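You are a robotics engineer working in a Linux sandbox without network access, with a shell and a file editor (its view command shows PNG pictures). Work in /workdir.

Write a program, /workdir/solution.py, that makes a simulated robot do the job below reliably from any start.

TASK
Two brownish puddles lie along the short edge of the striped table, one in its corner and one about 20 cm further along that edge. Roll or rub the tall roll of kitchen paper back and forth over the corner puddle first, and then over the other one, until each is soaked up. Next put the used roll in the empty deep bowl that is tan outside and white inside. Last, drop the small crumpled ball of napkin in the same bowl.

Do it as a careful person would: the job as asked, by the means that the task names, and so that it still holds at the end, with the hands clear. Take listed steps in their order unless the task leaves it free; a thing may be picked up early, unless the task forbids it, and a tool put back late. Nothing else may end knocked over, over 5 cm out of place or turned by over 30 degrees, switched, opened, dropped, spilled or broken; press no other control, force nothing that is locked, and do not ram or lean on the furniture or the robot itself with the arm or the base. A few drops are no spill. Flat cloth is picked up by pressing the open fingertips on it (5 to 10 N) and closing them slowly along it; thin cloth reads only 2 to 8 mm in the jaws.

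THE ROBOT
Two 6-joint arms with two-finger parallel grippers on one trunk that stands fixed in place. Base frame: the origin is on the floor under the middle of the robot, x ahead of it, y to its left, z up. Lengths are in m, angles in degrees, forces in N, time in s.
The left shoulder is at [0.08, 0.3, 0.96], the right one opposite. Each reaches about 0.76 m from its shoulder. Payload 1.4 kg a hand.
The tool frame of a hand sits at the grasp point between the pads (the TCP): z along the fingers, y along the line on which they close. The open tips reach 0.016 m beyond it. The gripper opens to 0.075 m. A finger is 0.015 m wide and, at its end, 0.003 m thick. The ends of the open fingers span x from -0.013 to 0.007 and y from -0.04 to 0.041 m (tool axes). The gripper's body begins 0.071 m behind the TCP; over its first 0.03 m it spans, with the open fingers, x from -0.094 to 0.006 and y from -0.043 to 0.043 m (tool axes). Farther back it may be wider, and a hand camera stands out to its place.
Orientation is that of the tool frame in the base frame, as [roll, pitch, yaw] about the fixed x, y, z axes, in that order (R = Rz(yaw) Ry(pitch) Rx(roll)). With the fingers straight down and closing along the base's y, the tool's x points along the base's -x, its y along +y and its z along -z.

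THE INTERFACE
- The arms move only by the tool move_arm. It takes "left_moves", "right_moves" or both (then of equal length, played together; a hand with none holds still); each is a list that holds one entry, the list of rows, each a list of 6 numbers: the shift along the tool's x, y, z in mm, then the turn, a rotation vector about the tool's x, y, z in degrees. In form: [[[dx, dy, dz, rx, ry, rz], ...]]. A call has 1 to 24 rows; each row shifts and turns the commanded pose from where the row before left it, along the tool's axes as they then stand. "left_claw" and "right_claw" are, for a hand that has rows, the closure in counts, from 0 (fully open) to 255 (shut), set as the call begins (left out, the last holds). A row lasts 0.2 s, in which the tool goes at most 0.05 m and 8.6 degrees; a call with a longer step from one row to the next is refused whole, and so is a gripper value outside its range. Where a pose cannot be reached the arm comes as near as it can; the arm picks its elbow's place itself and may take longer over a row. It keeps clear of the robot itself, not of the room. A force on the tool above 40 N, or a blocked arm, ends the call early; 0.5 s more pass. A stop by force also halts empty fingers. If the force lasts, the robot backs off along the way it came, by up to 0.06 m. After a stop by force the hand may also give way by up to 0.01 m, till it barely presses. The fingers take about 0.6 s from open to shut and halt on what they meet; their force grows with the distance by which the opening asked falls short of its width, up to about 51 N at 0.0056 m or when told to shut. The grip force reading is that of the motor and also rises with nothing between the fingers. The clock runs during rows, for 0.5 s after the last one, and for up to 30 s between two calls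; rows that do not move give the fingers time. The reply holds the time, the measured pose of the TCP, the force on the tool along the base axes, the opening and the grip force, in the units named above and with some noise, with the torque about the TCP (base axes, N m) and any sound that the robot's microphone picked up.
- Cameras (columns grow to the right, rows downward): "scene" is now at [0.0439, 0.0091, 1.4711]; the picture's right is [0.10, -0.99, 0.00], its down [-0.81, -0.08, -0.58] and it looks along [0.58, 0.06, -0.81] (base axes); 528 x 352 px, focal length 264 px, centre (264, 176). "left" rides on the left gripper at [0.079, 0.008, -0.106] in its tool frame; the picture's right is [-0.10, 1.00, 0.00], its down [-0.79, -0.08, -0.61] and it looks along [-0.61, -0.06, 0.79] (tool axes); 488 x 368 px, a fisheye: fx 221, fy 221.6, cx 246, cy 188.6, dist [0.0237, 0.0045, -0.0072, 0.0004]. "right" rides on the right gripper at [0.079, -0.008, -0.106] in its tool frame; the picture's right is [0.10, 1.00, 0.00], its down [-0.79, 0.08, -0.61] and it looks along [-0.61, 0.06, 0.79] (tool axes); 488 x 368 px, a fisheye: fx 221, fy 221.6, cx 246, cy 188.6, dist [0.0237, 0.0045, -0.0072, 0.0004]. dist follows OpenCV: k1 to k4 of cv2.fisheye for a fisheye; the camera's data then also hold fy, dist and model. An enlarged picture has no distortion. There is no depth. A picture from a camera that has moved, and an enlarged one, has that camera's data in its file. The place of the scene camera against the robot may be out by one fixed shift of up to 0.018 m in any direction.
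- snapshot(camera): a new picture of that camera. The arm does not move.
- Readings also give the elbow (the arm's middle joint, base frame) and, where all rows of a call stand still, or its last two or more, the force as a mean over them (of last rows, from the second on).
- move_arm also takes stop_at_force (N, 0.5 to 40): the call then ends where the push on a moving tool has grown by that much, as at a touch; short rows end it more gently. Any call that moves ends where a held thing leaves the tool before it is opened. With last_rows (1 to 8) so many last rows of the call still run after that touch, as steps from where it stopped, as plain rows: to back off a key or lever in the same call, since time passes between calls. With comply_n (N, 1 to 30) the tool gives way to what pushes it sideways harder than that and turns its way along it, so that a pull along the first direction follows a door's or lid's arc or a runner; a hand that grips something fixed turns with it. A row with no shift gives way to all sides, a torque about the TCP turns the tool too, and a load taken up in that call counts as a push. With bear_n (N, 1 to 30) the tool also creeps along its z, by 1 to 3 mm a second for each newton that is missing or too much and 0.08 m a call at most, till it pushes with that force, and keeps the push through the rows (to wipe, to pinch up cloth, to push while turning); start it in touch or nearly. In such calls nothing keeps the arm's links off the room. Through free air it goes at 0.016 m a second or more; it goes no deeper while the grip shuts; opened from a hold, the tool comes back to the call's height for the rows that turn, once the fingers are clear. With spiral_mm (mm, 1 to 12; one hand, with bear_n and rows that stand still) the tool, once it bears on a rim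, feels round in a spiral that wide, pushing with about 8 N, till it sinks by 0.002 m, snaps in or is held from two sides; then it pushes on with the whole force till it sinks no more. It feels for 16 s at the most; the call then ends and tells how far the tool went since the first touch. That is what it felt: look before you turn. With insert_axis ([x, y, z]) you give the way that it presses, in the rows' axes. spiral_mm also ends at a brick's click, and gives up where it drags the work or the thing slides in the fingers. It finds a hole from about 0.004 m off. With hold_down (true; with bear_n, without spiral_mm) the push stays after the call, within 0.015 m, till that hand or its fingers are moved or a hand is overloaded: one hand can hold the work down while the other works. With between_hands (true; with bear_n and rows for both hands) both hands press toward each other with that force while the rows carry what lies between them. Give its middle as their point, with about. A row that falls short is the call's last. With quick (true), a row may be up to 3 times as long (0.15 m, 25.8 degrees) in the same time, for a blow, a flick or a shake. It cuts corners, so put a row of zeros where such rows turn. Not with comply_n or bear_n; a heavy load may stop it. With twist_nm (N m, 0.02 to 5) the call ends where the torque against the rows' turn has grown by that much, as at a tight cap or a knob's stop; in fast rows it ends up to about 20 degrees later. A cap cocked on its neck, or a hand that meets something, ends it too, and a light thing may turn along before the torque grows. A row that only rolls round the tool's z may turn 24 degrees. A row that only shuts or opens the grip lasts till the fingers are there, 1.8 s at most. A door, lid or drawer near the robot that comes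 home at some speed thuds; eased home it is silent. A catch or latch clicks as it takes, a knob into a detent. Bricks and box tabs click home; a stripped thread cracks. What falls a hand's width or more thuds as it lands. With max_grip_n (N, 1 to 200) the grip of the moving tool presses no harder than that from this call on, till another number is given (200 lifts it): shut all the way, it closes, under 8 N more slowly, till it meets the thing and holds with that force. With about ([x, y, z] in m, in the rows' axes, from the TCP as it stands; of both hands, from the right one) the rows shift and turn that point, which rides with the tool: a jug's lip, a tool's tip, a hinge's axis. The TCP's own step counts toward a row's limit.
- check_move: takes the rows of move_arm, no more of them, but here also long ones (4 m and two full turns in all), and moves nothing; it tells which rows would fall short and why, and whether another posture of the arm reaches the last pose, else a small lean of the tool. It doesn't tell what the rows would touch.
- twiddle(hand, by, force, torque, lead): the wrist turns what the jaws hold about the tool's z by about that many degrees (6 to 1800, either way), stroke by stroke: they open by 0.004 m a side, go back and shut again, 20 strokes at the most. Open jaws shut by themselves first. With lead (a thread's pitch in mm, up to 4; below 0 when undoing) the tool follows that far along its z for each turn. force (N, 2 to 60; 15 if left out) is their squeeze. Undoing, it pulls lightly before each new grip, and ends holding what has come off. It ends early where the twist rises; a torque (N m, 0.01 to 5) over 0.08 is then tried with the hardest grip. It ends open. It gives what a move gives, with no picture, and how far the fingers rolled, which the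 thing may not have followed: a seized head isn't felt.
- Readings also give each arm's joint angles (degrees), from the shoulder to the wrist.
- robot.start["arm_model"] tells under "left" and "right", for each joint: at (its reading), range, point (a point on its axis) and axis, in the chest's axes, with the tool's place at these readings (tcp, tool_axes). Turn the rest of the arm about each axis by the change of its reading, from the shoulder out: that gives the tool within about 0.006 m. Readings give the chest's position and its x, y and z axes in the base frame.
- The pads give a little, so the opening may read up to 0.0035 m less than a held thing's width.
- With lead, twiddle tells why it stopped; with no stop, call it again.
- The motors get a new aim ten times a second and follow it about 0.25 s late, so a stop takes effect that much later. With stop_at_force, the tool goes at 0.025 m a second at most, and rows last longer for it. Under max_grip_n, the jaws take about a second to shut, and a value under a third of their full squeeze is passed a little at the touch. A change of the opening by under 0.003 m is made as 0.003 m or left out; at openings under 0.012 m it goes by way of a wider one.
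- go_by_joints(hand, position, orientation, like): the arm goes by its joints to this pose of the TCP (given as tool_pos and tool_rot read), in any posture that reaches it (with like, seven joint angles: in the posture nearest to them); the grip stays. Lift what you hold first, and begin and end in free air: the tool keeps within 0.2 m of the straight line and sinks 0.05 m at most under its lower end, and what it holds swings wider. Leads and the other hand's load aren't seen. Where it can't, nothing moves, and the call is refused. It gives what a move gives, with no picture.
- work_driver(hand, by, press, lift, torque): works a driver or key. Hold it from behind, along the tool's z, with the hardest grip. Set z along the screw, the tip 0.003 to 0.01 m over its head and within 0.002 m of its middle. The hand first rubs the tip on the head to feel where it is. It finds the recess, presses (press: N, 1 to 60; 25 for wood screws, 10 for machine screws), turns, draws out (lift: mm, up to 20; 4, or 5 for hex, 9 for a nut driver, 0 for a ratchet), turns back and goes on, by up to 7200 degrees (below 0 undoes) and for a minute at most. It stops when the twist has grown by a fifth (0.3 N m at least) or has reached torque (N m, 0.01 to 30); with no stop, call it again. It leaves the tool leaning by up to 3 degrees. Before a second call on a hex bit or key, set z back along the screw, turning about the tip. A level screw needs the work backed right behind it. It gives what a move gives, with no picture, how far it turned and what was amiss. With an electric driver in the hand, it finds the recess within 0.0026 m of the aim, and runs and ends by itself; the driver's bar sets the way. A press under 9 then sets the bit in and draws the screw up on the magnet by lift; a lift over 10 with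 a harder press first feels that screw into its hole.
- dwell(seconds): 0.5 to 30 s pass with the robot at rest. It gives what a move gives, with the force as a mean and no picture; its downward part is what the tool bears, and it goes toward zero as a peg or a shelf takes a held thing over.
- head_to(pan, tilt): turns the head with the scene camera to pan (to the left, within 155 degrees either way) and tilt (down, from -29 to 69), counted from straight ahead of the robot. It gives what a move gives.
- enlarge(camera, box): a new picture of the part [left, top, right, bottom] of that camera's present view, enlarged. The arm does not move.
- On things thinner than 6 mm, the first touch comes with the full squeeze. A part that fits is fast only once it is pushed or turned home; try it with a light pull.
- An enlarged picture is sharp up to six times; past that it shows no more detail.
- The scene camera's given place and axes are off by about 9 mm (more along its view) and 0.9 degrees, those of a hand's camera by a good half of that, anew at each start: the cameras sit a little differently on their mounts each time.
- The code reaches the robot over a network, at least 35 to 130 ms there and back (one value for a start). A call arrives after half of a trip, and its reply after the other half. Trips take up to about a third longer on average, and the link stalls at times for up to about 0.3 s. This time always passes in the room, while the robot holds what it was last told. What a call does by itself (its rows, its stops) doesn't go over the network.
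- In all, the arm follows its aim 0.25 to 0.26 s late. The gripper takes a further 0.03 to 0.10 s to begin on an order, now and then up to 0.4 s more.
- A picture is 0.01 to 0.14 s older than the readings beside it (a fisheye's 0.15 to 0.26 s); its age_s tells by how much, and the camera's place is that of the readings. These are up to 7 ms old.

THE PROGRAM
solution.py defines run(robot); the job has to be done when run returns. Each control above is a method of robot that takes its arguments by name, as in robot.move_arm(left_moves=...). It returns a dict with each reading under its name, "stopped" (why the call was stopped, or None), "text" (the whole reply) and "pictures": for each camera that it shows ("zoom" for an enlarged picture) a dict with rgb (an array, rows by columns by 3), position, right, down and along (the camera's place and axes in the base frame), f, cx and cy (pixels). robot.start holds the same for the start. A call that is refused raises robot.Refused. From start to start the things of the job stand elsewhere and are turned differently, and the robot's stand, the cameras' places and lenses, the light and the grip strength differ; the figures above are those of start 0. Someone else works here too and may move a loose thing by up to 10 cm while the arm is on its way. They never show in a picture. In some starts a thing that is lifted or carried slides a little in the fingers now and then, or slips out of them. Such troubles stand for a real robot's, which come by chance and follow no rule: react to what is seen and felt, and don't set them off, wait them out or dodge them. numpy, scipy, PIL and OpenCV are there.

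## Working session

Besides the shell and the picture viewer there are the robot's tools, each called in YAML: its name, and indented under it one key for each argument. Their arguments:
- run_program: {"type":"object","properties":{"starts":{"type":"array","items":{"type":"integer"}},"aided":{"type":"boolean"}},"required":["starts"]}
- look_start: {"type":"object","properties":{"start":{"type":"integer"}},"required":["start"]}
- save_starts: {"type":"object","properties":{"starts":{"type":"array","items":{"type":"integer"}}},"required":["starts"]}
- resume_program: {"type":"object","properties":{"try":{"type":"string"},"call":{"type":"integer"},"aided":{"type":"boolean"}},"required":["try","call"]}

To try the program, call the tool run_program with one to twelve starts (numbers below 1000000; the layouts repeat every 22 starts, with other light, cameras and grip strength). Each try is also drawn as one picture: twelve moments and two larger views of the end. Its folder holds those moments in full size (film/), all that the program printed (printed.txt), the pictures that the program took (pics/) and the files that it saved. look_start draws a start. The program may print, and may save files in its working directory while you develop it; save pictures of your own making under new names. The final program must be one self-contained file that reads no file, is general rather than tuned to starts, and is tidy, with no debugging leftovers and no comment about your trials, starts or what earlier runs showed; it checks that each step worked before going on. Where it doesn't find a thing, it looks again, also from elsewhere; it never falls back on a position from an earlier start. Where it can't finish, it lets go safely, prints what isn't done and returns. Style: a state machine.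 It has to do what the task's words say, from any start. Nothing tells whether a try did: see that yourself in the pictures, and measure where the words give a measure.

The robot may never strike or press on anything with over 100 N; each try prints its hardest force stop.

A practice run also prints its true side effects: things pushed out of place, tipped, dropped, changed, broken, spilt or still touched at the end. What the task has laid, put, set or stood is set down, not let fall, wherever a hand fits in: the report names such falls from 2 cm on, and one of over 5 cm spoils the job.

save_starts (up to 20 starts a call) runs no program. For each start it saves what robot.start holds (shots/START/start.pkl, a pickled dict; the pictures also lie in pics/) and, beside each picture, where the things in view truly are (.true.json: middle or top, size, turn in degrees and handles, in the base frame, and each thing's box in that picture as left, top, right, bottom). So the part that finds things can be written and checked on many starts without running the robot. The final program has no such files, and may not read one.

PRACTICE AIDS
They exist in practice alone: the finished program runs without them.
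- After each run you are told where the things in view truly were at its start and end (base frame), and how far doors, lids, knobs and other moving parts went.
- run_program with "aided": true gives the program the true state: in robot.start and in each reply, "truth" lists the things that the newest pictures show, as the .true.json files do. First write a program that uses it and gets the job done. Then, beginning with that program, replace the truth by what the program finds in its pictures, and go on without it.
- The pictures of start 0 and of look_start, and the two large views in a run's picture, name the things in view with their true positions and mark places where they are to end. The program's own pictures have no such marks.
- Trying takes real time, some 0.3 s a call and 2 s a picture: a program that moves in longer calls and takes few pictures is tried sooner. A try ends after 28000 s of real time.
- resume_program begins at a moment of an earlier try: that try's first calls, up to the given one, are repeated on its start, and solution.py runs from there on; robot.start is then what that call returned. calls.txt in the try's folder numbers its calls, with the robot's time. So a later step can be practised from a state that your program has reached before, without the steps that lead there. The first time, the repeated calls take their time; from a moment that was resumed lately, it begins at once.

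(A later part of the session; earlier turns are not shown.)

```bash
cd /workdir && ls && wc -l src/* && cat tools/b.sh && cat src/core.py
```

```text
__pycache__
pics
runs
shots
solution.py
src
start0
tools
view
   210 src/arm.py
   245 src/core.py
    40 src/dev.py
    21 src/exp1.py
    37 src/exp10.py
    49 src/exp2.py
    19 src/exp3.py
    37 src/exp4.py
    16 src/exp5.py
    63 src/exp6.py
    28 src/exp7.py
    41 src/exp8.py
    18 src/exp9.py
   170 src/find.py
   452 src/hands.py
   227 src/hands_old.py
   466 src/job.py
    41 src/napkin.py
   189 src/rollfit.py
   153 src/rollfit_old.py
  2522 total
#!/bin/bash
cd /workdir; tools/build.sh core.py arm.py rollfit.py find.py napkin.py dev.py hands.py job.py; python3 -m pyflakes solution.py 2>/dev/null
from collections import Counter
from copy import copy
from enum import Enum
from itertools import product

import cv2
import numpy as np
from scipy.ndimage import gaussian_filter1d, maximum_filter1d
from scipy.optimize import least_squares
from scipy.spatial.transform import Rotation

UP = np.array([0.0, 0.0, 1.0])
STAR = np.vstack([np.eye(3), -np.eye(3)])
TABLE_Z = 0.85
ROLL_RADIUS, ROLL_LENGTH, CORE_RADIUS = 0.0335, 0.198, 0.016
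FLAP_OUT, FLAP_WIDTH, FLAP_LENGTH = 0.0345, 0.056, 0.152
FLAP_REACH = float(np.hypot(FLAP_OUT, FLAP_WIDTH))
BOWL_RADIUS, BOWL_LIP_RADIUS, BOWL_FOOT_RADIUS, BOWL_HEIGHT = 0.099, 0.102, 0.068, 0.13
NAPKIN_RADIUS = 0.022
HALF_ROLL = ROLL_LENGTH / 2
STANDING = UP * (TABLE_Z + HALF_ROLL)


def unit(v):
    v = np.asarray(v, float)
    return v / np.linalg.norm(v, axis=-1, keepdims=True)


def flat(point):
    return np.array([point[0], point[1], 0.0])


def turn(rotvec_deg):
    return Rotation.from_rotvec(np.asarray(rotvec_deg, float), degrees=True).as_matrix()


def turn_of(matrix):
    return Rotation.from_matrix(matrix).as_rotvec(degrees=True)


def tool_frame(yaw, pitch, roll=0.0):
    """Tool axes for fingers that head along yaw and point pitch degrees below level."""
    level = np.array([[0.0, 0.0, 1.0], [0.0, 1.0, 0.0], [-1.0, 0.0, 0.0]])
    return turn([0, 0, yaw]) @ turn([0, pitch, 0]) @ level @ turn([0, 0, roll])


def wrap(degrees):
    return (degrees + 180) % 360 - 180


def level_way(yaw):
    return np.array([np.cos(np.radians(yaw)), np.sin(np.radians(yaw)), 0.0])


def grid(*axes):
    return np.stack(np.meshgrid(*axes, indexing="ij"), -1).reshape(-1, len(axes))


def ring(radii, count, z=0.0):
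    angles = np.arange(count) * 2 * np.pi / count
    return np.array([[r * np.cos(a), r * np.sin(a), z] for r in radii for a in angles])


def across(axes):
    """Two unit vectors square to each of the given ones."""
    first = unit(np.cross(axes, [0.13, 0.99, 0.05]))
    return first, np.cross(axes, first)


def dot(a, b):
    return np.einsum("...i,...i->...", a, b)


def ramp(value, start, end):
    return np.clip((value - start) / (end - start), 0, 1).astype(np.float32)


def saturate(value, knee):
    return value / (value + knee)


class Roll:
    """The roll's middle, its axis, and the way to its flap's edge: a zero vector while that isn't known.

    The flap is the loose last sheet. A held roll's axis points to the held end."""

    CIRCLE = ring([1.0], 12)[:, :2]

    def __init__(self, centre, axis, flap=(0, 0, 0)):
        self.centre, self.axis, self.flap = centre, axis, np.array(flap) - axis * (axis @ flap)

    def carried_to(self, position, axes):
        return Roll(position + axes @ self.centre, axes @ self.axis, axes @ self.flap)

    def seen_from(self, position, axes):
        return self.carried_to(-position @ axes, axes.T)

    def along(self, reach, count):
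        return self.centre + np.outer(np.linspace(-reach, reach, count), self.axis)

    @property
    def end(self):
        return self.centre + HALF_ROLL * self.axis

    @property
    def flap_edge(self):
        return self.along(FLAP_LENGTH / 2, 7) + FLAP_REACH * self.flap

    @property
    def lowest(self):
        """The height of its lowest point above the table."""
        rim = self.centre[2] - abs(self.axis[2]) * HALF_ROLL - np.hypot(*self.axis[:2]) * ROLL_RADIUS
        return min(rim, self.flap_edge[:, 2].min()) - TABLE_Z

    def flap_bearing(self, axes):
        """By how many degrees the flap points to the left of the fingers of a hand with these axes."""
        return np.degrees(np.arctan2(self.flap @ axes[:, 1], self.flap @ np.cross(axes[:, 1], self.axis)))

    def points(self, margin=0.005):
        """Points that enclose it."""
        circle = (ROLL_RADIUS + margin) * self.CIRCLE @ np.array(across(self.axis))
        return np.vstack([(self.along(HALF_ROLL + margin, 9)[:, None] + circle).reshape(-1, 3), self.flap_edge])

    def distance(self, points):
        """How far points lie from it."""
        def from_rod(centre, radius, half):
            along = (points - centre) @ self.axis
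            aside = np.linalg.norm(points - centre - along[..., None] * self.axis, axis=-1) - radius
            beyond = np.abs(along) - half
            return np.hypot(np.maximum(aside, 0), np.maximum(beyond, 0)) + np.minimum(np.maximum(aside, beyond), 0)

        return np.minimum(from_rod(self.centre, ROLL_RADIUS, HALF_ROLL),
                          from_rod(self.centre + (FLAP_REACH - 0.012) * self.flap, 0.012, FLAP_LENGTH / 2))


class View:
    """One picture with its camera's geometry."""

    def __init__(self, picture):
        self.rgb = np.asarray(picture["rgb"], np.float32)
        self.origin = np.array(picture["position"], float)
        self.axes = np.column_stack([picture["right"], picture["down"], picture["along"]])
        self.focal = np.array([picture["f"], picture.get("fy", picture["f"])], float)
        self.centre = np.array([picture["cx"], picture["cy"]], float) - 0.5
        self.dist = picture["dist"] if picture.get("model") == "fisheye" else None
        self.smooth = cv2.GaussianBlur(self.rgb, (0, 0), 0.8)

    def carried_to(self, position, axes):
        """This view, given in a frame, when that frame stands at a pose."""
        view = copy(self)
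        view.origin, view.axes = position + axes @ self.origin, axes @ self.axes
        return view

    def seen_from(self, position, axes):
        """This view in the frame that stands at a pose."""
        return self.carried_to(-position @ axes, axes.T)

    def _bend(self, angle):
        a2 = angle * angle
        k = self.dist
        return 1 + a2 * (k[0] + a2 * (k[1] + a2 * (k[2] + a2 * k[3])))

    def project(self, points):
        local = (np.asarray(points) - self.origin) @ self.axes
        if self.dist is None:
            scale = 1 / np.maximum(local[..., 2], 1e-3)
        else:
            radius = np.maximum(np.hypot(local[..., 0], local[..., 1]), 1e-9)
            angle = np.arctan2(radius, local[..., 2])
            scale = angle * self._bend(np.minimum(angle, 1.6)) / radius
        return self.centre + self.focal * local[..., :2] * scale[..., None]

    def rays(self, pixels):
        flat = (np.asarray(pixels, float) - self.centre) / self.focal
        if self.dist is None:
            local = np.concatenate([flat, np.ones_like(flat[..., :1])], -1)
        else:
            radius = np.maximum(np.linalg.norm(flat, axis=-1, keepdims=True), 1e-9)
            angle = radius
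            for _ in range(6):
                angle = radius / self._bend(angle)
            local = np.concatenate([flat / radius * np.sin(angle), np.cos(angle)], -1)
        return unit(local @ self.axes.T)

    def on_level(self, pixels, z):
        rays = self.rays(pixels)
        return self.origin + rays * ((z - self.origin[2]) / rays[..., 2:])

    def shows(self, pixels, margin=2):
        height, width = self.rgb.shape[:2]
        inside = ((pixels >= margin) & (pixels <= np.array([width, height]) - 1 - margin)).all(-1)
        if self.dist is not None:
            inside &= np.linalg.norm(pixels - self.centre, axis=-1) < 0.49 * width
        return inside

    def colours(self, pixels, image=None):
        image = self.smooth if image is None else image
        flat = np.asarray(pixels, np.float32).reshape(-1, 2)
        count = len(flat)
        padded = np.zeros((-(-count // 1024) * 1024, 2), np.float32)
        padded[:count] = flat
        found = cv2.remap(image, padded.reshape(-1, 1024, 2), None, cv2.INTER_LINEAR,
                          borderMode=cv2.BORDER_REPLICATE)
        return found.reshape((-1,) + image.shape[2:])[:count].reshape(np.shape(pixels)[:-1] + image.shape[2:])

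    def at_height(self, point, z):
        """The place at this height on the line of sight to a point."""
        return self.origin + (point - self.origin) * (z - self.origin[2]) / (point[2] - self.origin[2])

    def outline(self, points, outward):
        """Pixels of outline points, and unit pixel steps that lead out of the thing there."""
        pixels = self.project(points)
        return pixels, unit(self.project(points + 1e-3 * outward) - pixels)


def finger_outline():
    """Points on the open fingers' edges as the hand camera sees them, with tangents (tool frame)."""
    edges = (([[-7.4, 37.5, 13], [-24.4, 37.5, -10], [-40, 37.5, -35]], 8, 1),
             ([[7.8, 39.3, 12], [7.8, 44, -14.9], [7.8, 56.9, -46]], 8, -1),
             ([[5.1, 38.3, 16], [5.1, 39.2, 16]], 2, -1))
    points, tangents = [], []
    for side in (-1, 1):
        for corners, count, sense in edges:
            corners = np.array(corners) * [1, side, 1] / 1000
            for a, b in zip(corners[:-1], corners[1:]):
                points += [a + (b - a) * (i + 0.5) / count for i in range(count)]
                tangents += [unit(b - a) * side * sense] * count
    return np.array(points), np.array(tangents)


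def camera_shift(view):
    """How far a hand camera sits from its given place, from a view of the open fingers (both in the tool frame)."""
    points, tangents = finger_outline()
    along = unit(view.project(points + 1e-3 * tangents) - view.project(points))
    out, light = np.column_stack([-along[:, 1], along[:, 0]]), view.smooth.max(2) + 10

    def score(shifts, reach):
        pixels = view.project(points - shifts[:, None])
        return np.tanh(3 * np.log(view.colours(pixels + reach * out, light)
                                  / view.colours(pixels - reach * out, light))).mean(1)

    shifts = grid(np.arange(-15, 16, 1.5), np.arange(-10, 11, 1.0), np.arange(-18, 19, 1.5)) / 1000
    shifts = shifts[np.argmax(score(shifts, 2.0))] + grid(*[np.arange(-2, 2.1, 0.25)] * 3) / 1000
    scores = score(shifts, 0.6)
    return shifts[scores >= np.quantile(scores, 0.995)].mean(0)
```

```bash
cd /workdir && cat src/arm.py src/rollfit.py
```

```text
HAND_BALLS = np.array([[83, 0, -112, 23], [42, 0, -125, 18], [-44, 0, -105, 52], [-44, 0, -166, 45],
                       [-8, 44, -45, 16], [-8, -44, -45, 16], [-45, 38, -52, 20], [-45, -38, -52, 20],
                       [-2, 39, 8, 9], [-2, -39, 8, 9], [-5, 41, -15, 12], [-5, -41, -15, 12]]) / 1000


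class Blocked(Exception):
    """A move ended early."""


class Lost(Exception):
    """What the hand held has left it."""


def swing_about(position, axes, point, rotvec):
    rotation = turn(rotvec)
    return point + rotation @ (position - point), rotation @ axes


class Arm:
    """One arm. Its poses are the read ones put right by the wrist joints' offsets."""

    def __init__(self, robot, side):
        self.robot, self.side = robot, side
        model = robot.start["arm_model"][side]
        points = np.array(model["point"]) + robot.start["chest position"]
        tcp = np.array(model["tcp"]) + robot.start["chest position"]
        axes = Rotation.from_matrix(np.array(model["tool_axes"]).T).as_matrix()
        wrist = points[6] + axes[:, 2] * (axes[:, 2] @ (points[5] - points[6]))
        self.base = np.r_[points[0, :2], points[1, 2]]
        self.shoulder_offset = np.linalg.norm(points[1] - self.base)
        self.links = np.linalg.norm(points[3] - points[1]), np.linalg.norm(points[4] - points[3])
        self.roll_limit = model["range"][6][1]
        self.pitch_limit = (model["range"][4][1] - model["at"][4]
                            + np.degrees(np.arccos(unit(points[4] - points[3]) @ unit(wrist - points[4]))))
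        self.to_wrist = axes.T @ (wrist - tcp)
        self.wrist_link = np.linalg.norm(wrist - points[4])
        self.home = tcp, axes
        self.camera_shift = np.zeros(3)
        self.least_gap = -1.0
        self.bend, self.twist, self.offset = 0.0, 0.0, np.zeros(3)
        self.read(robot.start)
        self.command = self.reading
        self.camera = View(robot.start["pictures"][side]).seen_from(*self.reading)

    def joints_of(self, position, axes):
        """The wrist's middle, the point where the hand pitches, and the axis of that pitch."""
        wrist = position + axes @ self.to_wrist
        normal = unit(np.cross(UP, wrist - self.base))
        return wrist, wrist - self.wrist_link * unit(axes[:, 2] - normal * (normal @ axes[:, 2])), normal

    def bent(self, position, axes, bend, twist):
        wrist, pitch_point, normal = self.joints_of(position, axes)
        return swing_about(*swing_about(position, axes, wrist, twist * axes[:, 2]), pitch_point, bend * normal)

    def calibrate(self, bend, twist):
        self.bend, self.twist = bend, twist
        self.offset = self.home[0] - self.bent(*self.home, bend, twist)[0]
        self.position, self.axes = self.to_true(*self.reading)

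    def to_true(self, position, axes):
        position, axes = self.bent(position, axes, self.bend, self.twist)
        return position + self.offset, axes

    def to_read(self, position, axes):
        return self.bent(position - self.offset, axes, -self.bend, -self.twist)

    @property
    def aim(self):
        return self.to_true(*self.command)

    def read(self, reply):
        self.reply = reply
        self.reading = (np.array(reply[self.side + "_tool_pos"]),
                        Rotation.from_euler("xyz", reply[self.side + "_tool_rot"], degrees=True).as_matrix())
        self.position, self.axes = self.to_true(*self.reading)
        self.gap = reply[self.side + "_finger_gap"]

    def heading(self, point):
        way = np.asarray(point)[:2] - (self.base + self.offset)[:2]
        return float(np.degrees(np.arctan2(way[1], way[0])))

    def margins(self, position, axes):
        """How much farther the arm stretches from this pose, and the degrees left to pitch and to turn the wrist."""
        _, pitch_point, normal = self.joints_of(position - self.offset, axes)
        outward, (upper, lower) = np.array([normal[1], -normal[0], 0.0]), self.links
        way = pitch_point - self.base - self.shoulder_offset * outward
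        stretch = np.linalg.norm(way)
        inner = np.arccos(np.clip((stretch ** 2 + lower ** 2 - upper ** 2) / (2 * stretch * lower), -1, 1))
        forearm = np.arctan2(way @ outward, way[2]) + inner
        pitch = wrap(np.degrees(np.arctan2(axes[:, 2] @ outward, axes[2, 2]) - forearm))
        sway = np.degrees(np.arcsin(np.clip(normal @ axes[:, 2], -1, 1)))
        roll = np.degrees(np.arctan2(normal @ axes[:, 0], normal @ axes[:, 1]))
        return (upper + lower - 0.011 - stretch, self.pitch_limit - 4 - pitch,
                min(pitch + 70, 77 - abs(sway), self.roll_limit - 4 - abs(roll), 500 * (stretch - 0.11)))

    def spare(self, position, axes):
        """How far this pose lies inside the arm's reach, with the elbow usefully bent; below 0: outside."""
        stretch, *degrees = self.margins(position, axes)
        return min(stretch, 0.003 * min(degrees))

    def within_reach(self, position, axes):
        """The pose, drawn in or with the fingers raised as far as the arm needs."""
        for _ in range(60):
            stretch, pitch, _ = self.margins(position, axes)
            heading = self.heading(position)
            if pitch < 0:
                axes = turn(level_way(heading - 90)) @ axes
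            elif stretch < 0.003:
                position = position - 0.004 * level_way(heading)
            else:
                break
        return position, axes

    def hull(self, position, axes):
        """Balls that cover the hand and the wrist: middles and radii."""
        pitch_point = self.joints_of(position - self.offset, axes)[1] + self.offset
        return np.vstack([position + HAND_BALLS[:, :3] @ axes.T, pitch_point]), np.r_[HAND_BALLS[:, 3], 0.045]

    def solids(self):
        """The hand and the forearm as clouds of points, to tell what they hide."""
        middles, radii = self.hull(self.position, self.axes)
        balls = middles[:, None] + 1.15 * radii[:, None, None] * STAR
        elbow = balls[-1] - middles[-1] + self.reply[self.side + "_elbow"]
        return [balls[:3].reshape(-1, 3), balls[2:].reshape(-1, 3), np.vstack([balls[-1], elbow])]

    def follow(self, poses, step=0.035, angle=7.0, claw=None, **options):
        """Commands the tool through poses on straight lines."""
        stations, (position, axes) = [self.command], self.aim
        for goal, goal_axes in poses:
            way, swing = np.asarray(goal) - position, turn_of(axes.T @ goal_axes)
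            count = max(1, int(np.ceil(max(np.linalg.norm(way) / step, np.linalg.norm(swing) / angle))))
            stations += [self.to_read(position + way * k / count, axes @ turn(swing * k / count))
                         for k in range(1, count + 1)]
            position, axes = np.asarray(goal), goal_axes
        rows = [np.r_[1000 * a.T @ (q - p), turn_of(a.T @ b)].tolist()
                for (p, a), (q, b) in zip(stations[:-1], stations[1:])]
        if claw is not None:
            options[self.side + "_claw"] = int(claw)
        for first in range(0, len(rows), 24):
            options[self.side + "_moves"] = [rows[first:first + 24]]
            self.read(self.robot.move_arm(**options))
            watch(self)  # DEBUG
            ended = self.reply["stopped"] or "out of reach" in self.reply["text"]
            self.command = self.reading if ended else stations[min(first + 24, len(rows))]
            if self.gap < self.least_gap:
                raise Lost
            if ended:
                raise Blocked(self.reply["stopped"] or "out of reach")

    def resume(self):
        """After a move that ended early, makes the commanded pose known again."""
        position, axes = self.reading
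        self.read(self.robot.go_by_joints(hand=self.side, position=position.tolist(),
                                          orientation=Rotation.from_matrix(axes).as_euler("xyz", degrees=True).tolist(),
                                          like=self.reply[self.side + "_joint angles"]))
        self.command = position, axes

    def move(self, position, axes=None, **options):
        self.follow([(position, self.aim[1] if axes is None else axes)], **options)

    def shift(self, way, **options):
        self.move(self.aim[0] + way, **options)

    def glide(self, position, axes):
        """Moves slowly to a pose, aiming beside it by as much as the tool now trails its command."""
        aim, aim_axes = self.aim
        self.move(position + flat(aim - self.position), aim_axes @ self.axes.T @ axes, step=0.01, angle=3)

    def trim(self, target, tolerance=0.001):
        """Brings the fingers onto a target, across their length, by the wrist's light joints alone."""
        for _ in range(4):
            miss = (target - self.position) @ self.axes
            if np.hypot(*miss[:2]) < tolerance:
                break
            position, axes = self.aim
            wrist, pitch_point, normal = self.joints_of(position - self.offset, axes)
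            wrist, pitch_point = wrist + self.offset, pitch_point + self.offset
            sway = unit(np.cross(axes[:, 2], normal))
            effects = np.column_stack([np.cross(sway, position - wrist), np.cross(normal, position - pitch_point)])
            angles = np.clip(np.degrees(np.linalg.solve((axes.T @ effects)[:2], miss[:2])), -4, 4)
            self.move(*swing_about(*swing_about(position, axes, wrist, angles[0] * sway),
                                   pitch_point, angles[1] * normal))

    def settle(self, position, axes):
        """Moves to a pose and makes up for the joints' friction and sag."""
        self.move(position, axes, step=0.012)
        along = (position - self.position) @ self.axes[:, 2]
        if abs(along) > 0.003:
            self.shift(along * self.axes[:, 2])
        self.trim(position, 0.002)

    def grip(self, claw, **options):
        self.follow([self.aim] * 4, claw=claw, **options)

    def find_camera(self):
        """Finds where the hand's camera truly sits, from its picture of the open fingers."""
        self.camera_shift = camera_shift(self.camera)
        self.camera.origin += self.camera_shift

    def view_of(self, picture):
        """A picture that the hand's camera has just taken, placed where that camera truly is."""
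        view = View(picture).seen_from(*self.reading)
        view.origin += self.camera_shift
        return view.carried_to(self.position, self.axes)

    def look(self):
        self.follow([self.aim])
        return self.view_of(self.robot.snapshot(camera=self.side)["pictures"][self.side])


def contrast(a, b):
    difference = a - b
    return np.sqrt(dot(difference, difference)) / (np.maximum(a, b) @ np.full(3, 1 / 3, np.float32) + 25)


def body_outline(eye):
    """A roll's edges as seen from eye (in the roll's frame, z along it).

    Returns points, outward directions, and where plain paper lies for some way inside the edge."""
    distance = np.maximum(np.hypot(eye[..., 0], eye[..., 1]), 1.05 * ROLL_RADIUS)
    facing, graze = np.arctan2(eye[..., 1], eye[..., 0]), np.arccos(ROLL_RADIUS / distance)
    along = np.array([0.08, 0.25, 0.42, 0.58, 0.72, 0.82, 0.87, 0.91, 0.95])
    along = np.r_[-along, along] * HALF_ROLL
    steps = np.linspace(-0.93, 0.93, 14)
    points, outward, plain = [], [], []
    for sign in (-1, 1):
        angle = facing + sign * graze + 0 * along
        normal = np.stack([np.cos(angle), np.sin(angle), 0 * angle], -1)
        points.append(ROLL_RADIUS * normal + along[:, None] * UP)
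        outward.append(normal)
        plain.append(np.ones(angle.shape, bool))
    for sign in (-1, 1):
        face_shown = sign * eye[..., 2] > HALF_ROLL
        angle = facing + np.where(face_shown, np.pi + steps * (np.pi - graze), steps * graze)
        normal = np.stack([np.cos(angle), np.sin(angle), 0 * angle], -1)
        rim = (ROLL_RADIUS - 0.001) * normal + sign * UP * HALF_ROLL
        square = unit(np.cross(np.cross(UP, normal), rim - eye))
        points.append(rim)
        outward.append(square * np.sign(dot(square, normal + sign * UP))[..., None])
        plain.append(np.broadcast_to(~face_shown, angle.shape))
    return np.concatenate(points, 1), np.concatenate(outward, 1), np.concatenate(plain, 1)


def core_outline(eye):
    """The edge of the core's opening on the end nearer to eye: points, directions into it, and whether it shows."""
    angle = np.arctan2(eye[..., 1], eye[..., 0]) + np.arange(10) * np.pi / 5
    normal = np.stack([np.cos(angle), np.sin(angle), 0 * angle], -1)
    rim = CORE_RADIUS * normal + np.sign(eye[..., 2:]) * UP * HALF_ROLL
    square = unit(np.cross(np.cross(UP, normal), rim - eye))
    slant = (np.abs(eye[..., 2]) - HALF_ROLL) / np.linalg.norm(rim - eye, axis=-1)
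    return rim, -square * np.sign(dot(square, normal))[..., None], slant > 0.3


def flap_outline(eye):
    """The free edges of the roll's loose sheet, as body_outline gives those of the roll."""
    ends = [[FLAP_OUT, FLAP_WIDTH * y, 0.004 + z * FLAP_LENGTH / 2] for z in (-1, 1) for y in (0.3, 0.5, 0.7, 0.88)]
    points = np.array(ends + [[FLAP_OUT, FLAP_WIDTH, 0.004 + z * FLAP_LENGTH / 2] for z in np.linspace(-0.9, 0.9, 8)])
    outward = np.array([[0, 0, -1.0]] * 4 + [[0, 0, 1.0]] * 4 + [[0, 1.0, 0]] * 8)
    square = unit(np.cross(np.cross(outward, [1.0, 0, 0]), points - eye))
    return points + 0 * eye, square * np.sign(dot(square, outward) + 1e-9)[..., None]


def beside_body(eye, points):
    """How far the lines of sight to these points pass from the roll's body."""
    rays = points - eye
    level = np.maximum(dot(rays[..., :2], rays[..., :2]), 1e-9)
    share = -dot(eye[..., :2], rays[..., :2]) / level
    nearest = eye + rays * share[..., None]
    aside = np.hypot(nearest[..., 0], nearest[..., 1])
    chord = np.sqrt(np.maximum(ROLL_RADIUS ** 2 - aside ** 2, 0) / level)
    over = np.abs(nearest[..., 2]) - chord * np.abs(rays[..., 2]) - HALF_ROLL
    return np.maximum(aside - ROLL_RADIUS, over * np.sqrt(level / dot(rays, rays)))


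def roll_outline(origin, centres, frames):
    """Edges of rolls with their loose sheets: points, outward directions, which show, which border plain paper."""
    eye = np.einsum("ni,nij->nj", origin - centres, frames)[:, None]
    body, body_out, plain = body_outline(eye)
    rays = body - eye
    with np.errstate(divide="ignore", invalid="ignore"):
        crossing = eye + rays * ((FLAP_OUT - eye[..., :1]) / rays[..., :1])
    body_free = ~((np.abs(crossing[..., 1] - FLAP_WIDTH / 2) < FLAP_WIDTH / 2 + 0.008)
                  & (np.abs(crossing[..., 2] - 0.004) < FLAP_LENGTH / 2 + 0.002))
    flap, flap_out = flap_outline(eye)
    flap_free = beside_body(eye, flap) > 0.003
    core, core_out, core_free = core_outline(eye)
    back = frames.transpose(0, 2, 1)
    return (centres[:, None] + np.concatenate([body, flap, core], 1) @ back,
            np.concatenate([body_out, flap_out, core_out], 1) @ back,
            np.concatenate([body_free, flap_free, core_free], 1),
            np.concatenate([plain, np.ones_like(flap_free), np.zeros_like(core_free)], 1))


def paper_map(view):
    """From 0 to 1: how much each pixel looks like plain paper."""
    rgb = view.smooth + 8
    top, low = rgb.max(2), rgb.min(2)
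    pale = np.clip((top - 45) / 25, 0, 1) * np.clip((0.55 - (top - low) / top) / 0.12, 0, 1)
    return (pale * np.clip((rgb[..., 0] / rgb[..., 2] - 0.85) / 0.1, 0, 1)).astype(np.float32)


def roll_edges(view, paper, centres, frames, reach):
    """For each edge point of each roll: how well the picture bears it out, and whether it counts."""
    points, outward, free, plain = roll_outline(view.origin, centres, frames)
    pixels, out = view.outline(points, outward)
    outside, inside, deep, deeper = (view.colours(pixels + k * out) for k in (reach, -reach, -reach - 3, -2 * reach - 5))
    is_paper = view.colours(pixels - (reach + 1) * out, paper)
    edge = saturate(contrast(inside, outside), 0.25) * is_paper - np.where(plain, saturate(contrast(deep, deeper), 0.25), 0.1)
    return edge + 0.15 * (is_paper - 1) - 0.05, free & view.shows(pixels)


def search(score, size, rounds=9, count=1000, seed=0):
    """Cross-entropy search over parameters that are standard normal beforehand."""
    random = np.random.default_rng(seed)
    samples = random.normal(size=(6 * count, size))
    for step in range(rounds):
        values = score(samples, step / (rounds - 1))
        elite = samples[np.argsort(-values)[:40]]
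        spread = np.linalg.cholesky(np.cov(elite.T) + 1e-6 * np.eye(size))
        samples = np.repeat(elite, count // 40, 0)
        samples = np.vstack([elite, samples + 0.6 * random.normal(size=samples.shape) @ spread.T])
    return elite[0]


def fit_roll(view, guess, pivot, spread, tilt):
    """The roll near a guess (spread in m, tilt in degrees about pivot), and how well it fits."""
    paper, centre, axis = paper_map(view), guess.centre, guess.axis
    first, second = across(axis)
    lever = (centre - pivot) @ axis

    def poses(x):
        axes = unit(axis + np.radians(tilt) * (x[:, 3:4] * first + x[:, 4:5] * second))
        side = x[:, 5:6] * first + x[:, 6:7] * second
        side = unit(side - axes * dot(axes, side)[:, None])
        return centre + spread * x[:, :3] + lever * (axes - axis), np.stack([side, np.cross(axes, side), axes], -1)

    def score(x, progress):
        x[:, 5:] = unit(x[:, 5:])
        edges, counted = roll_edges(view, paper, *poses(x), reach=4.0 - 2.7 * progress)
        return (edges * counted).sum(1) / 60 - 0.005 * dot(x[:, :5], x[:, :5])

    centres, frames = poses(search(score, 7)[None])
    edges, counted = roll_edges(view, paper, centres, frames, 1.5)
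    fit_roll.last = centres, frames  # DEBUG
    return Roll(centres[0], frames[0, :, 2], guess.flap), float((edges * counted).sum() / max(counted.sum(), 25))


def likeness(view, points):
    """A picture's logarithm, how far each pixel's hue is from that at these points, and how steeply it changes."""
    log = np.log(view.smooth + 10)
    hue = log - log.mean(2, keepdims=True)
    own = np.median(view.colours(view.project(points), hue), 0)
    slope = np.hypot(cv2.Sobel(log, -1, 1, 0), cv2.Sobel(log, -1, 0, 1)).mean(2) / 8
    return log, np.linalg.norm(hue - own, axis=2), slope


def flap_scores(view, roll):
    """Ways in which the roll's flap may stick out, and how well a picture bears out each."""
    frames = np.column_stack([*across(roll.axis), roll.axis]) @ turn(np.outer(np.arange(360), UP))
    eye = ((view.origin - roll.centre) @ frames)[:, None]
    log, off_hue, slope = likeness(view, roll.along(0.07, 30))
    plain = ramp(off_hue, 0.16, 0.08) * ramp(slope, 0.05, 0.02)
    sheet = grid([FLAP_OUT], np.linspace(0.1, 1, 10) * FLAP_WIDTH, np.linspace(-0.065, 0.07, 24)) + 0 * eye
    points = roll.centre + sheet @ frames.transpose(0, 2, 1)
    pixels, apart = view.project(points), beside_body(eye, sheet)
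    shown = view.shows(pixels)
    facing = np.abs(unit(sheet - eye)[..., 0])
    face = ((2 * view.colours(pixels, plain) - 1) * (apart > 0.003) * facing * shown).sum(1) / (shown.sum(1) + 20)

    points, pixels, shown, apart = (part[:, -24:] for part in (points, pixels, shown, apart))
    out = unit(view.project(points + 1e-3 * roll.axis) - pixels)[..., ::-1] * [1.5, -1.5]
    step = view.colours(pixels + out, log) - view.colours(pixels - out, log)
    in_front = shown & (apart < -0.004) & (dot(sheet[:, -24:, :2], eye[..., :2]) > ROLL_RADIUS ** 2)
    shading = np.abs((step.mean(2) * in_front).sum(1)) / (in_front.sum(1) + 1)
    inside = np.maximum(view.colours(pixels + 3 * out, plain), view.colours(pixels - 3 * out, plain))
    border = (saturate(np.linalg.norm(step, axis=2), 0.25) * inside - 0.3) * (apart > 0.003) * shown
    edge = ((saturate(shading, 0.1) - 0.45) * in_front.sum(1) + 0.6 * border.sum(1)) / (shown.sum(1) + 2)
    return frames @ unit([FLAP_OUT, FLAP_WIDTH, 0]), maximum_filter1d(face + edge, 13, mode="wrap")


def find_flap(sightings):
    """The way in which the flap sticks out, from pictures, each with the roll as it fits that one."""
    ways, scores = zip(*(flap_scores(view, roll) for view, roll in sightings))
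    score = np.mean(scores, 0)
    return ways[-1][np.argmax(sum(gaussian_filter1d(score, width, mode="wrap") / width for width in (4, 30)))]


def rim_shift(view, hold):
    """How far the held roll's end lies beyond its place, along its axis (all in the tool frame)."""
    angles, shifts = np.radians(np.linspace(-35, 35, 9)), np.arange(-0.04, 0.02, 0.0005)
    arc = np.outer(ROLL_RADIUS * np.cos(angles), np.cross([0, 1, 0], hold.axis)) * -1 + np.outer(np.sin(angles), [0, 0.026, 0])
    points = hold.end + arc + shifts[:, None, None] * hold.axis
    _, off_hue, slope = likeness(view, points[:30].reshape(-1, 3))
    pixels = view.project(points)
    paper = ramp(view.colours(pixels, off_hue), 0.22, 0.1).mean(1)
    edge = np.minimum(np.median(view.colours(pixels, slope), 1), 0.15)
    return shifts[np.argmax(np.cumsum(paper - 0.6) + 60 * edge)]
```

```bash
cd /workdir && cat src/find.py src/napkin.py src/dev.py
```

```text
def places(low, high, step, heights=(TABLE_Z,)):
    return grid(np.arange(low[0], high[0], step), np.arange(low[1], high[1], step), heights)


def mean_at(view, image, centres, offsets, weight=None, least=1.0):
    """The weighted mean of an image over a pattern of points about each of many places.

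    Where less than the least share of the pattern has weight, the mean falls toward 0."""
    pixels = view.project((centres[:, None] + offsets).astype(np.float32))
    weights = view.shows(pixels) * (1.0 if weight is None else view.colours(pixels, weight))
    return (view.colours(pixels, image) * weights).mean(1) / np.maximum(weights.mean(1), least)


def covered(view, solids):
    """An image that is 1 where convex things, each given by points, stand in the picture."""
    mask = np.zeros(view.rgb.shape[:2], np.uint8)
    for points in solids:
        ahead = points[(points - view.origin) @ view.axes[:, 2] > 0.02]
        if len(ahead) > 2:
            cv2.fillConvexPoly(mask, cv2.convexHull(np.clip(view.project(ahead), -9999, 9999).astype(np.int32)), 1)
    return mask.astype(np.float32)


def bowl_solid(bowl):
    return flat(bowl) + np.vstack([ring([BOWL_FOOT_RADIUS + 0.005], 24, TABLE_Z),
                                   ring([BOWL_RADIUS + 0.005], 24, TABLE_Z + BOWL_HEIGHT)])


def find_bowl(view, low, high, solids=(), depth=0.0):
    """The bowl that is tan outside and white inside: the middle of its foot, and how well it fits.

    Given a depth, the size of its rim may move it by about that much along the line of sight."""
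    red, green, blue = np.moveaxis(view.smooth + 8, 2, 0)
    white = ramp(np.maximum(red, green) / blue, 1.42, 1.25) * ramp(blue / red, 1.4, 1.25) * ramp(green, 40, 60)
    tan = ramp(red / green, 1.2, 1.32) * ramp(green / blue, 1.1, 1.3)
    facing = unit(flat(view.origin) - flat((np.array(low) + high) / 2))
    wall = np.array([turn([0, 0, angle]) @ facing * (BOWL_FOOT_RADIUS + 0.24 * z) + z * UP
                     for angle in (-40, -20, 0, 20, 40) for z in (0.02, 0.04, 0.06)])
    free, light, feet = 1 - covered(view, solids), np.log(blue), places(low, high, 0.008)
    fits = (mean_at(view, white, feet, ring([BOWL_RADIUS - 0.014], 40, BOWL_HEIGHT), free, 0.4)
            - mean_at(view, white, feet, ring([BOWL_RADIUS + 0.014], 40, BOWL_HEIGHT), free, 0.4)
            + mean_at(view, white, feet, ring([0.03, 0.06], 8, BOWL_HEIGHT), free, 0.3)
            + mean_at(view, tan, feet, wall, free, 0.3)) / 3
    foot = feet[np.argmax(fits)]
    ways = np.array([[0.006, 0, 0], [0, 0.006, 0], depth * unit(foot + UP * BOWL_HEIGHT - view.origin)])

    def score(x, progress):
        inner, outer = (view.project((foot + x @ ways)[:, None] + ring([BOWL_LIP_RADIUS + reach], 48, BOWL_HEIGHT))
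                        for reach in np.array([-1, 1]) * (0.004 - 0.003 * progress))
        edge = np.tanh(2 * (view.colours(inner, light) - view.colours(outer, light)))
        return (edge * view.colours(inner, free) * view.shows(inner)).mean(1) - 0.002 * dot(x, x)

    return foot + search(score, 3, count=400) @ ways, float(fits.max())


def find_standing_roll(view, low, high):
    """The likeliest upright roll, and how well it fits: a pale ring about a dark core, over a pale body."""
    paper, light = paper_map(view), np.log(view.smooth[..., 1] + 10)
    centres = places(low, high, 0.005, [STANDING[2]])
    body = np.vstack([ring([0.022], 4, z) for z in (-0.07, -0.035, 0, 0.035)])
    top, core = ring([0.025], 12, HALF_ROLL), ring([0.006], 4, HALF_ROLL)
    hole = mean_at(view, light, centres, top) - mean_at(view, light, centres, core)
    score = mean_at(view, paper, centres, top) * mean_at(view, paper, centres, body) * np.minimum(hole, 1.5)
    return Roll(centres[np.argmax(score)], UP), float(score.max())


def find_lying_roll(view, low, high, solids):
    """The likeliest roll that lies on the table, and how well it fits: a long patch of plain paper."""
    light = np.log(view.smooth[..., 2] + 10)
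    slope = np.hypot(cv2.Sobel(light, -1, 1, 0), cv2.Sobel(light, -1, 0, 1)) / 8
    plain = paper_map(view) * ramp(slope, 0.06, 0.025) * (1 - covered(view, solids))
    centres, found = places(low, high, 0.008, [TABLE_Z + ROLL_RADIUS]), []
    patch = grid(np.linspace(-0.085, 0.085, 9), np.linspace(-0.02, 0.02, 5), [0])
    for yaw in range(0, 180, 9):
        score = mean_at(view, plain, centres, patch @ turn([0, 0, -yaw]))
        found.append((score.max(), centres[score >= score.max() - 0.02].mean(0), level_way(yaw)))
    fit, centre, axis = max(found, key=lambda entry: entry[0])
    return Roll(centre, axis), float(fit)


class Chart:
    """A picture redrawn as a map of the table, rows along the stripes' length."""

    def __init__(self, view, low, high, step, solids=(), z=TABLE_Z):
        xs, ys = np.arange(low[0], high[0], step), np.arange(low[1], high[1], step)
        self.step, self.points = step, grid(xs, ys, [z]).reshape(len(xs), len(ys), 3)
        pixels = view.project(self.points)
        self.log = np.log(view.colours(pixels) + 5)
        self.seen = view.shows(pixels) & (view.colours(pixels, covered(view, solids)) < 0.5)
        red, green, blue = np.moveaxis(self.log, 2, 0)
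        self.brown = red - green + 0.17 * (blue - green) + 0.07 * red

    def disc(self, outer, inner=0.0):
        count = int(outer / self.step)
        distance = np.hypot(*np.mgrid[-count:count + 1, -count:count + 1]) * self.step
        return ((distance <= outer) & (distance >= inner)).astype(np.float32)

    def mean(self, image, weight, kernel):
        """The weighted mean of an image under a kernel, and the share of the kernel that had weight."""
        total, share = (cv2.filter2D(part.astype(np.float32), -1, kernel / kernel.sum(), borderType=cv2.BORDER_CONSTANT)
                        for part in (image * weight, weight))
        return total / np.maximum(share, 1e-3), share

    def bright(self):
        """Where the map shows the pale stripes, wet or dry, and not the navy ones or their red seams."""
        red, green, blue = np.moveaxis(self.log, 2, 0)
        pale = (green - blue > 0.04) & (green > np.quantile(green, 0.8) - 1.35)
        return self.seen & (cv2.erode(pale.astype(np.uint8), np.ones((1, int(0.007 / self.step) | 1))) > 0)


def find_puddles(view, low, high, solids):
    """The two puddles, the corner one first, and how well the weaker one shows."""
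    chart = Chart(view, low, high, 0.002, solids)
    bright = chart.bright()
    dry = np.median(chart.brown[bright])
    wet = ramp(chart.brown - dry, 0.04, 0.09)
    inner, shown = chart.mean(wet, bright, chart.disc(0.044))
    rim = chart.disc(0.07, 0.05)
    outer, around = chart.mean(wet, bright, rim)
    score = (inner - 1.5 * outer) * ramp(shown, 0.2, 0.45) * ramp(around, 0.2, 0.4)
    first = np.unravel_index(np.argmax(score), score.shape)
    apart = np.abs(chart.points - chart.points[first])
    beside = score * (apart[..., 0] < 0.05) * (np.abs(apart[..., 1] - 0.2) < 0.06)
    second = np.unravel_index(np.argmax(beside), score.shape)
    return sorted([chart.points[first], chart.points[second]], key=lambda point: -point[1]), float(beside[second])


def wet_spots(view, puddle, solids):
    """Points 1 mm apart that are still wet about a puddle's place, and the share of that place in view."""
    chart = Chart(view, puddle[:2] - 0.085, puddle[:2] + 0.085, 0.001, solids)
    near = np.linalg.norm(chart.points - puddle, axis=-1) < 0.068
    bright, green = chart.bright(), chart.log[..., 1]
    dry = np.quantile(chart.brown[bright], 0.4) if bright.any() else 0.0
    navy = np.median(chart.log[..., 2] - chart.log[..., 0], axis=0) > 0.1
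    dulled = navy & (chart.log[..., 2] < np.median(chart.log[..., 2], axis=0) - 0.4)
    wet = chart.seen & near & (bright & (chart.brown > dry + 0.075) | dulled)
    wet = cv2.morphologyEx(wet.astype(np.uint8), cv2.MORPH_OPEN, np.ones((4, 4))) > 0
    wet_spots.last = chart, wet  # DEBUG
    return chart.points[wet], chart.seen[near].mean()


def find_roll_in_bowl(view, bowl):
    """The roll that stands or leans in the bowl, found by its upper end, and how well it fits."""
    ways, leans, feet = grid(np.arange(0, 360, 6), np.arange(0, 51, 2), [-0.015, 0, 0.015, 0.03, 0.045]).T
    level = np.column_stack([np.cos(np.radians(ways)), np.sin(np.radians(ways)), 0 * ways])
    sine, cosine = np.sin(np.radians(leans))[:, None], np.cos(np.radians(leans))[:, None]
    axes = level * sine + UP * cosine
    tops = bowl - level * feet[:, None] + UP * (0.005 + ROLL_RADIUS * sine) + axes * ROLL_LENGTH
    faces = np.stack(across(axes), 1)
    light = np.log(view.smooth[..., 1] + 10)
    end, core = (ring(radii, 12)[:, :2] @ faces for radii in ([0.021, 0.029], [0.005, 0.011]))
    hole = mean_at(view, light, tops, end) - mean_at(view, light, tops, core)
    score = mean_at(view, paper_map(view), tops, end) * np.minimum(hole, 2) * (dot(view.origin - tops, axes) > 0)
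    best = np.argmax(score)
    return Roll(tops[best] - axes[best] * HALF_ROLL, axes[best]), float(score[best])


def newly_crinkled(before, after, bowl):
    """How strongly a ball-sized patch of crinkles shows in the bowl that wasn't there before."""
    size = np.linalg.norm(after.project(bowl + [0, NAPKIN_RADIUS, 0]) - after.project(bowl))
    inside = covered(after, [bowl + ring([BOWL_RADIUS - 0.012], 24, BOWL_HEIGHT)])

    def crinkles(view):
        light = np.log(cv2.GaussianBlur(view.rgb[..., 1], (0, 0), size / 20) + 10)
        slope = np.hypot(cv2.Sobel(light, -1, 1, 0), cv2.Sobel(light, -1, 0, 1)) / 8 * size
        return cv2.GaussianBlur(ramp(slope, 0.3, 0.9) * inside, (0, 0), 0.4 * size)

    return float((crinkles(after) - crinkles(before)).max())


def find_napkin(view, centres, solids):
    """The likeliest of these places for the crumpled ball, and how well it fits.

    The ball has the hue of the white stripes, is crinkled, and breaks the coloured stripes."""
    middle = centres.mean(0)
    face = np.array(across(unit(middle - view.origin))) * NAPKIN_RADIUS
    size = np.linalg.norm(view.project(middle + face[0]) - view.project(middle))
    height, width = view.rgb.shape[:2]
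    pixels = grid(np.arange(height), np.arange(width))[:, ::-1].reshape(height, width, 2).astype(np.float32)
    log = np.log(cv2.GaussianBlur(view.rgb, (0, 0), max(size / 20, 0.8)) + 10)
    red, green, blue = np.moveaxis(log, 2, 0)
    hue, free = 2 * green - red - blue, 1 - covered(view, solids)

    cloth = view.project(centres[::3, None] + ring([0.03, 0.06], 6)).reshape(-1, 2)
    cloth = cloth[view.shows(cloth) & (view.colours(cloth, free) > 0.5)]
    if len(cloth) < 50:
        return middle, 0.0
    blues = view.colours(cloth, blue)
    white = cloth[blues >= np.quantile(blues, 0.92)]
    hue, green = (image - np.median(view.colours(white, image)) for image in (hue, green))
    paper = ramp(np.abs(hue + 0.015), 0.1, 0.05) * ramp(green, -1.25, -0.85)

    ground = view.on_level(pixels, TABLE_Z).astype(np.float32)
    farther = [view.project(ground + [reach, 0, 0]) for reach in (-0.11, -0.08, -0.055, 0.055, 0.08, 0.11)]
    weights = [view.colours(at, free) * view.shows(at) for at in farther]
    usual = sum(w * view.colours(at, paper) for w, at in zip(weights, farther)) / np.maximum(sum(weights), 1e-3)
    coloured = ramp(usual, 0.6, 0.3) * (sum(weights) > 0.5)
    along = unit(farther[3] - farther[2] + 1e-6) * max(size / 12, 1)
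    crinkle = ramp(np.abs(view.colours(pixels + along, log) - view.colours(pixels - along, log)).mean(2), 0.02, 0.1)
    crinkle = cv2.GaussianBlur(crinkle, (0, 0), size / 8)
    inner, outer = ring([0.25, 0.55, 0.85], 12)[:, :2] @ face, ring([1.25, 1.55], 20)[:, :2] @ face
    breaks = (mean_at(view, paper, centres, inner, free * coloured, 0.25)
              - mean_at(view, paper, centres, outer, free * coloured, 0.25))
    score = (np.maximum(breaks, 0) * mean_at(view, paper, centres, inner, free, 0.6)
             * ramp(mean_at(view, crinkle, centres, inner, free, 0.6), 0.05, 0.45))
    find_napkin.maps = paper, crinkle, paper*coloured  # DEBUG
    best = centres[np.argmax(score)]
    near = (score >= 0.85 * score.max()) & (np.linalg.norm(centres - best, axis=1) < 0.02)
    return centres[near].mean(0), float(score.max())

import pickle
np.set_printoptions(precision=3, suppress=True, linewidth=200)
KNOWN, KEPT, LAST = {}, [], {}
def truth(robot_reply):
    found = {t['name']: t for t in robot_reply.get('truth', [])}
    KNOWN.update(found)
    return found
def ttrue(job, name, fresh=False):
    truth(job.arm.reply)
    return np.array(KNOWN[name]['centre']) if name in KNOWN else np.full(3, np.nan)
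def terr(job, name, p, fresh=False):
    return ((p - ttrue(job, name))[:2] * 1000).round()
def tflap(job, roll):
    truth(job.arm.reply); t = KNOWN.get('kitchen roll')
    return t and (round(wrap(np.degrees(np.arctan2(roll.flap[1], roll.flap[0])) - t['yaw'] + 47)), round(wrap(t['yaw'] - 47 - job.arm.heading(roll.centre))))
def keep(tag, view, job, *more):
    truth(job.arm.reply)
    d = dict(vars(view)); d['rgb'] = view.rgb.astype(np.uint8); del d['smooth']
    hold = job.hold and vars(job.hold)
    more = [('Roll', vars(m)) if isinstance(m, Roll) else m for m in more]
    KEPT.append(tag)
    pickle.dump((d, dict(KNOWN), more, dict(bowl=job.bowl, pose=(job.arm.position, job.arm.axes), hold=hold)), open(f'v{len(KEPT):03d}_{tag}.pkl', 'wb'))
def tr(arm, name='kitchen roll'):
    truth(arm.reply); t = KNOWN.get(name)
    if t: print('     true', name[-6:], t['centre'], 'tilt', t['tilt'], 'in hand', ((t['centre']-arm.position)@arm.axes*1000).round(1))
def watch(arm):
    T = truth(arm.reply); now = round(arm.reply['time_s'])
    if arm.reply.get('sound'): print('     ~', now, 'sound', arm.reply['sound'])
    for name, t in T.items():
        if name.endswith('el pan'): continue
        held = arm.least_gap > 0 and name == ('kitchen roll' if arm.least_gap > 0.02 else 'crumpled napkin')
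        p = (t['centre']-arm.position)@arm.axes if held else np.array(t['centre'])
        if name in LAST and LAST[name][0] == held and np.linalg.norm(p-LAST[name][1]) < (0.005 if held or name == 'enamel bowl' else 0.012): continue
        if name in LAST and LAST[name][0] == held: print('     ~', now, name[-6:], 'IN HAND' if held else 'moved', (LAST[name][1]*1000).round(), '->', (p*1000).round(), 'tilt', t.get('tilt'), 'gap', arm.gap)
        LAST[name] = held, p
import builtins
_log = open('log.txt', 'w')
def print(*a, **k):
    builtins.print(*a, **k, file=_log, flush=True)
```

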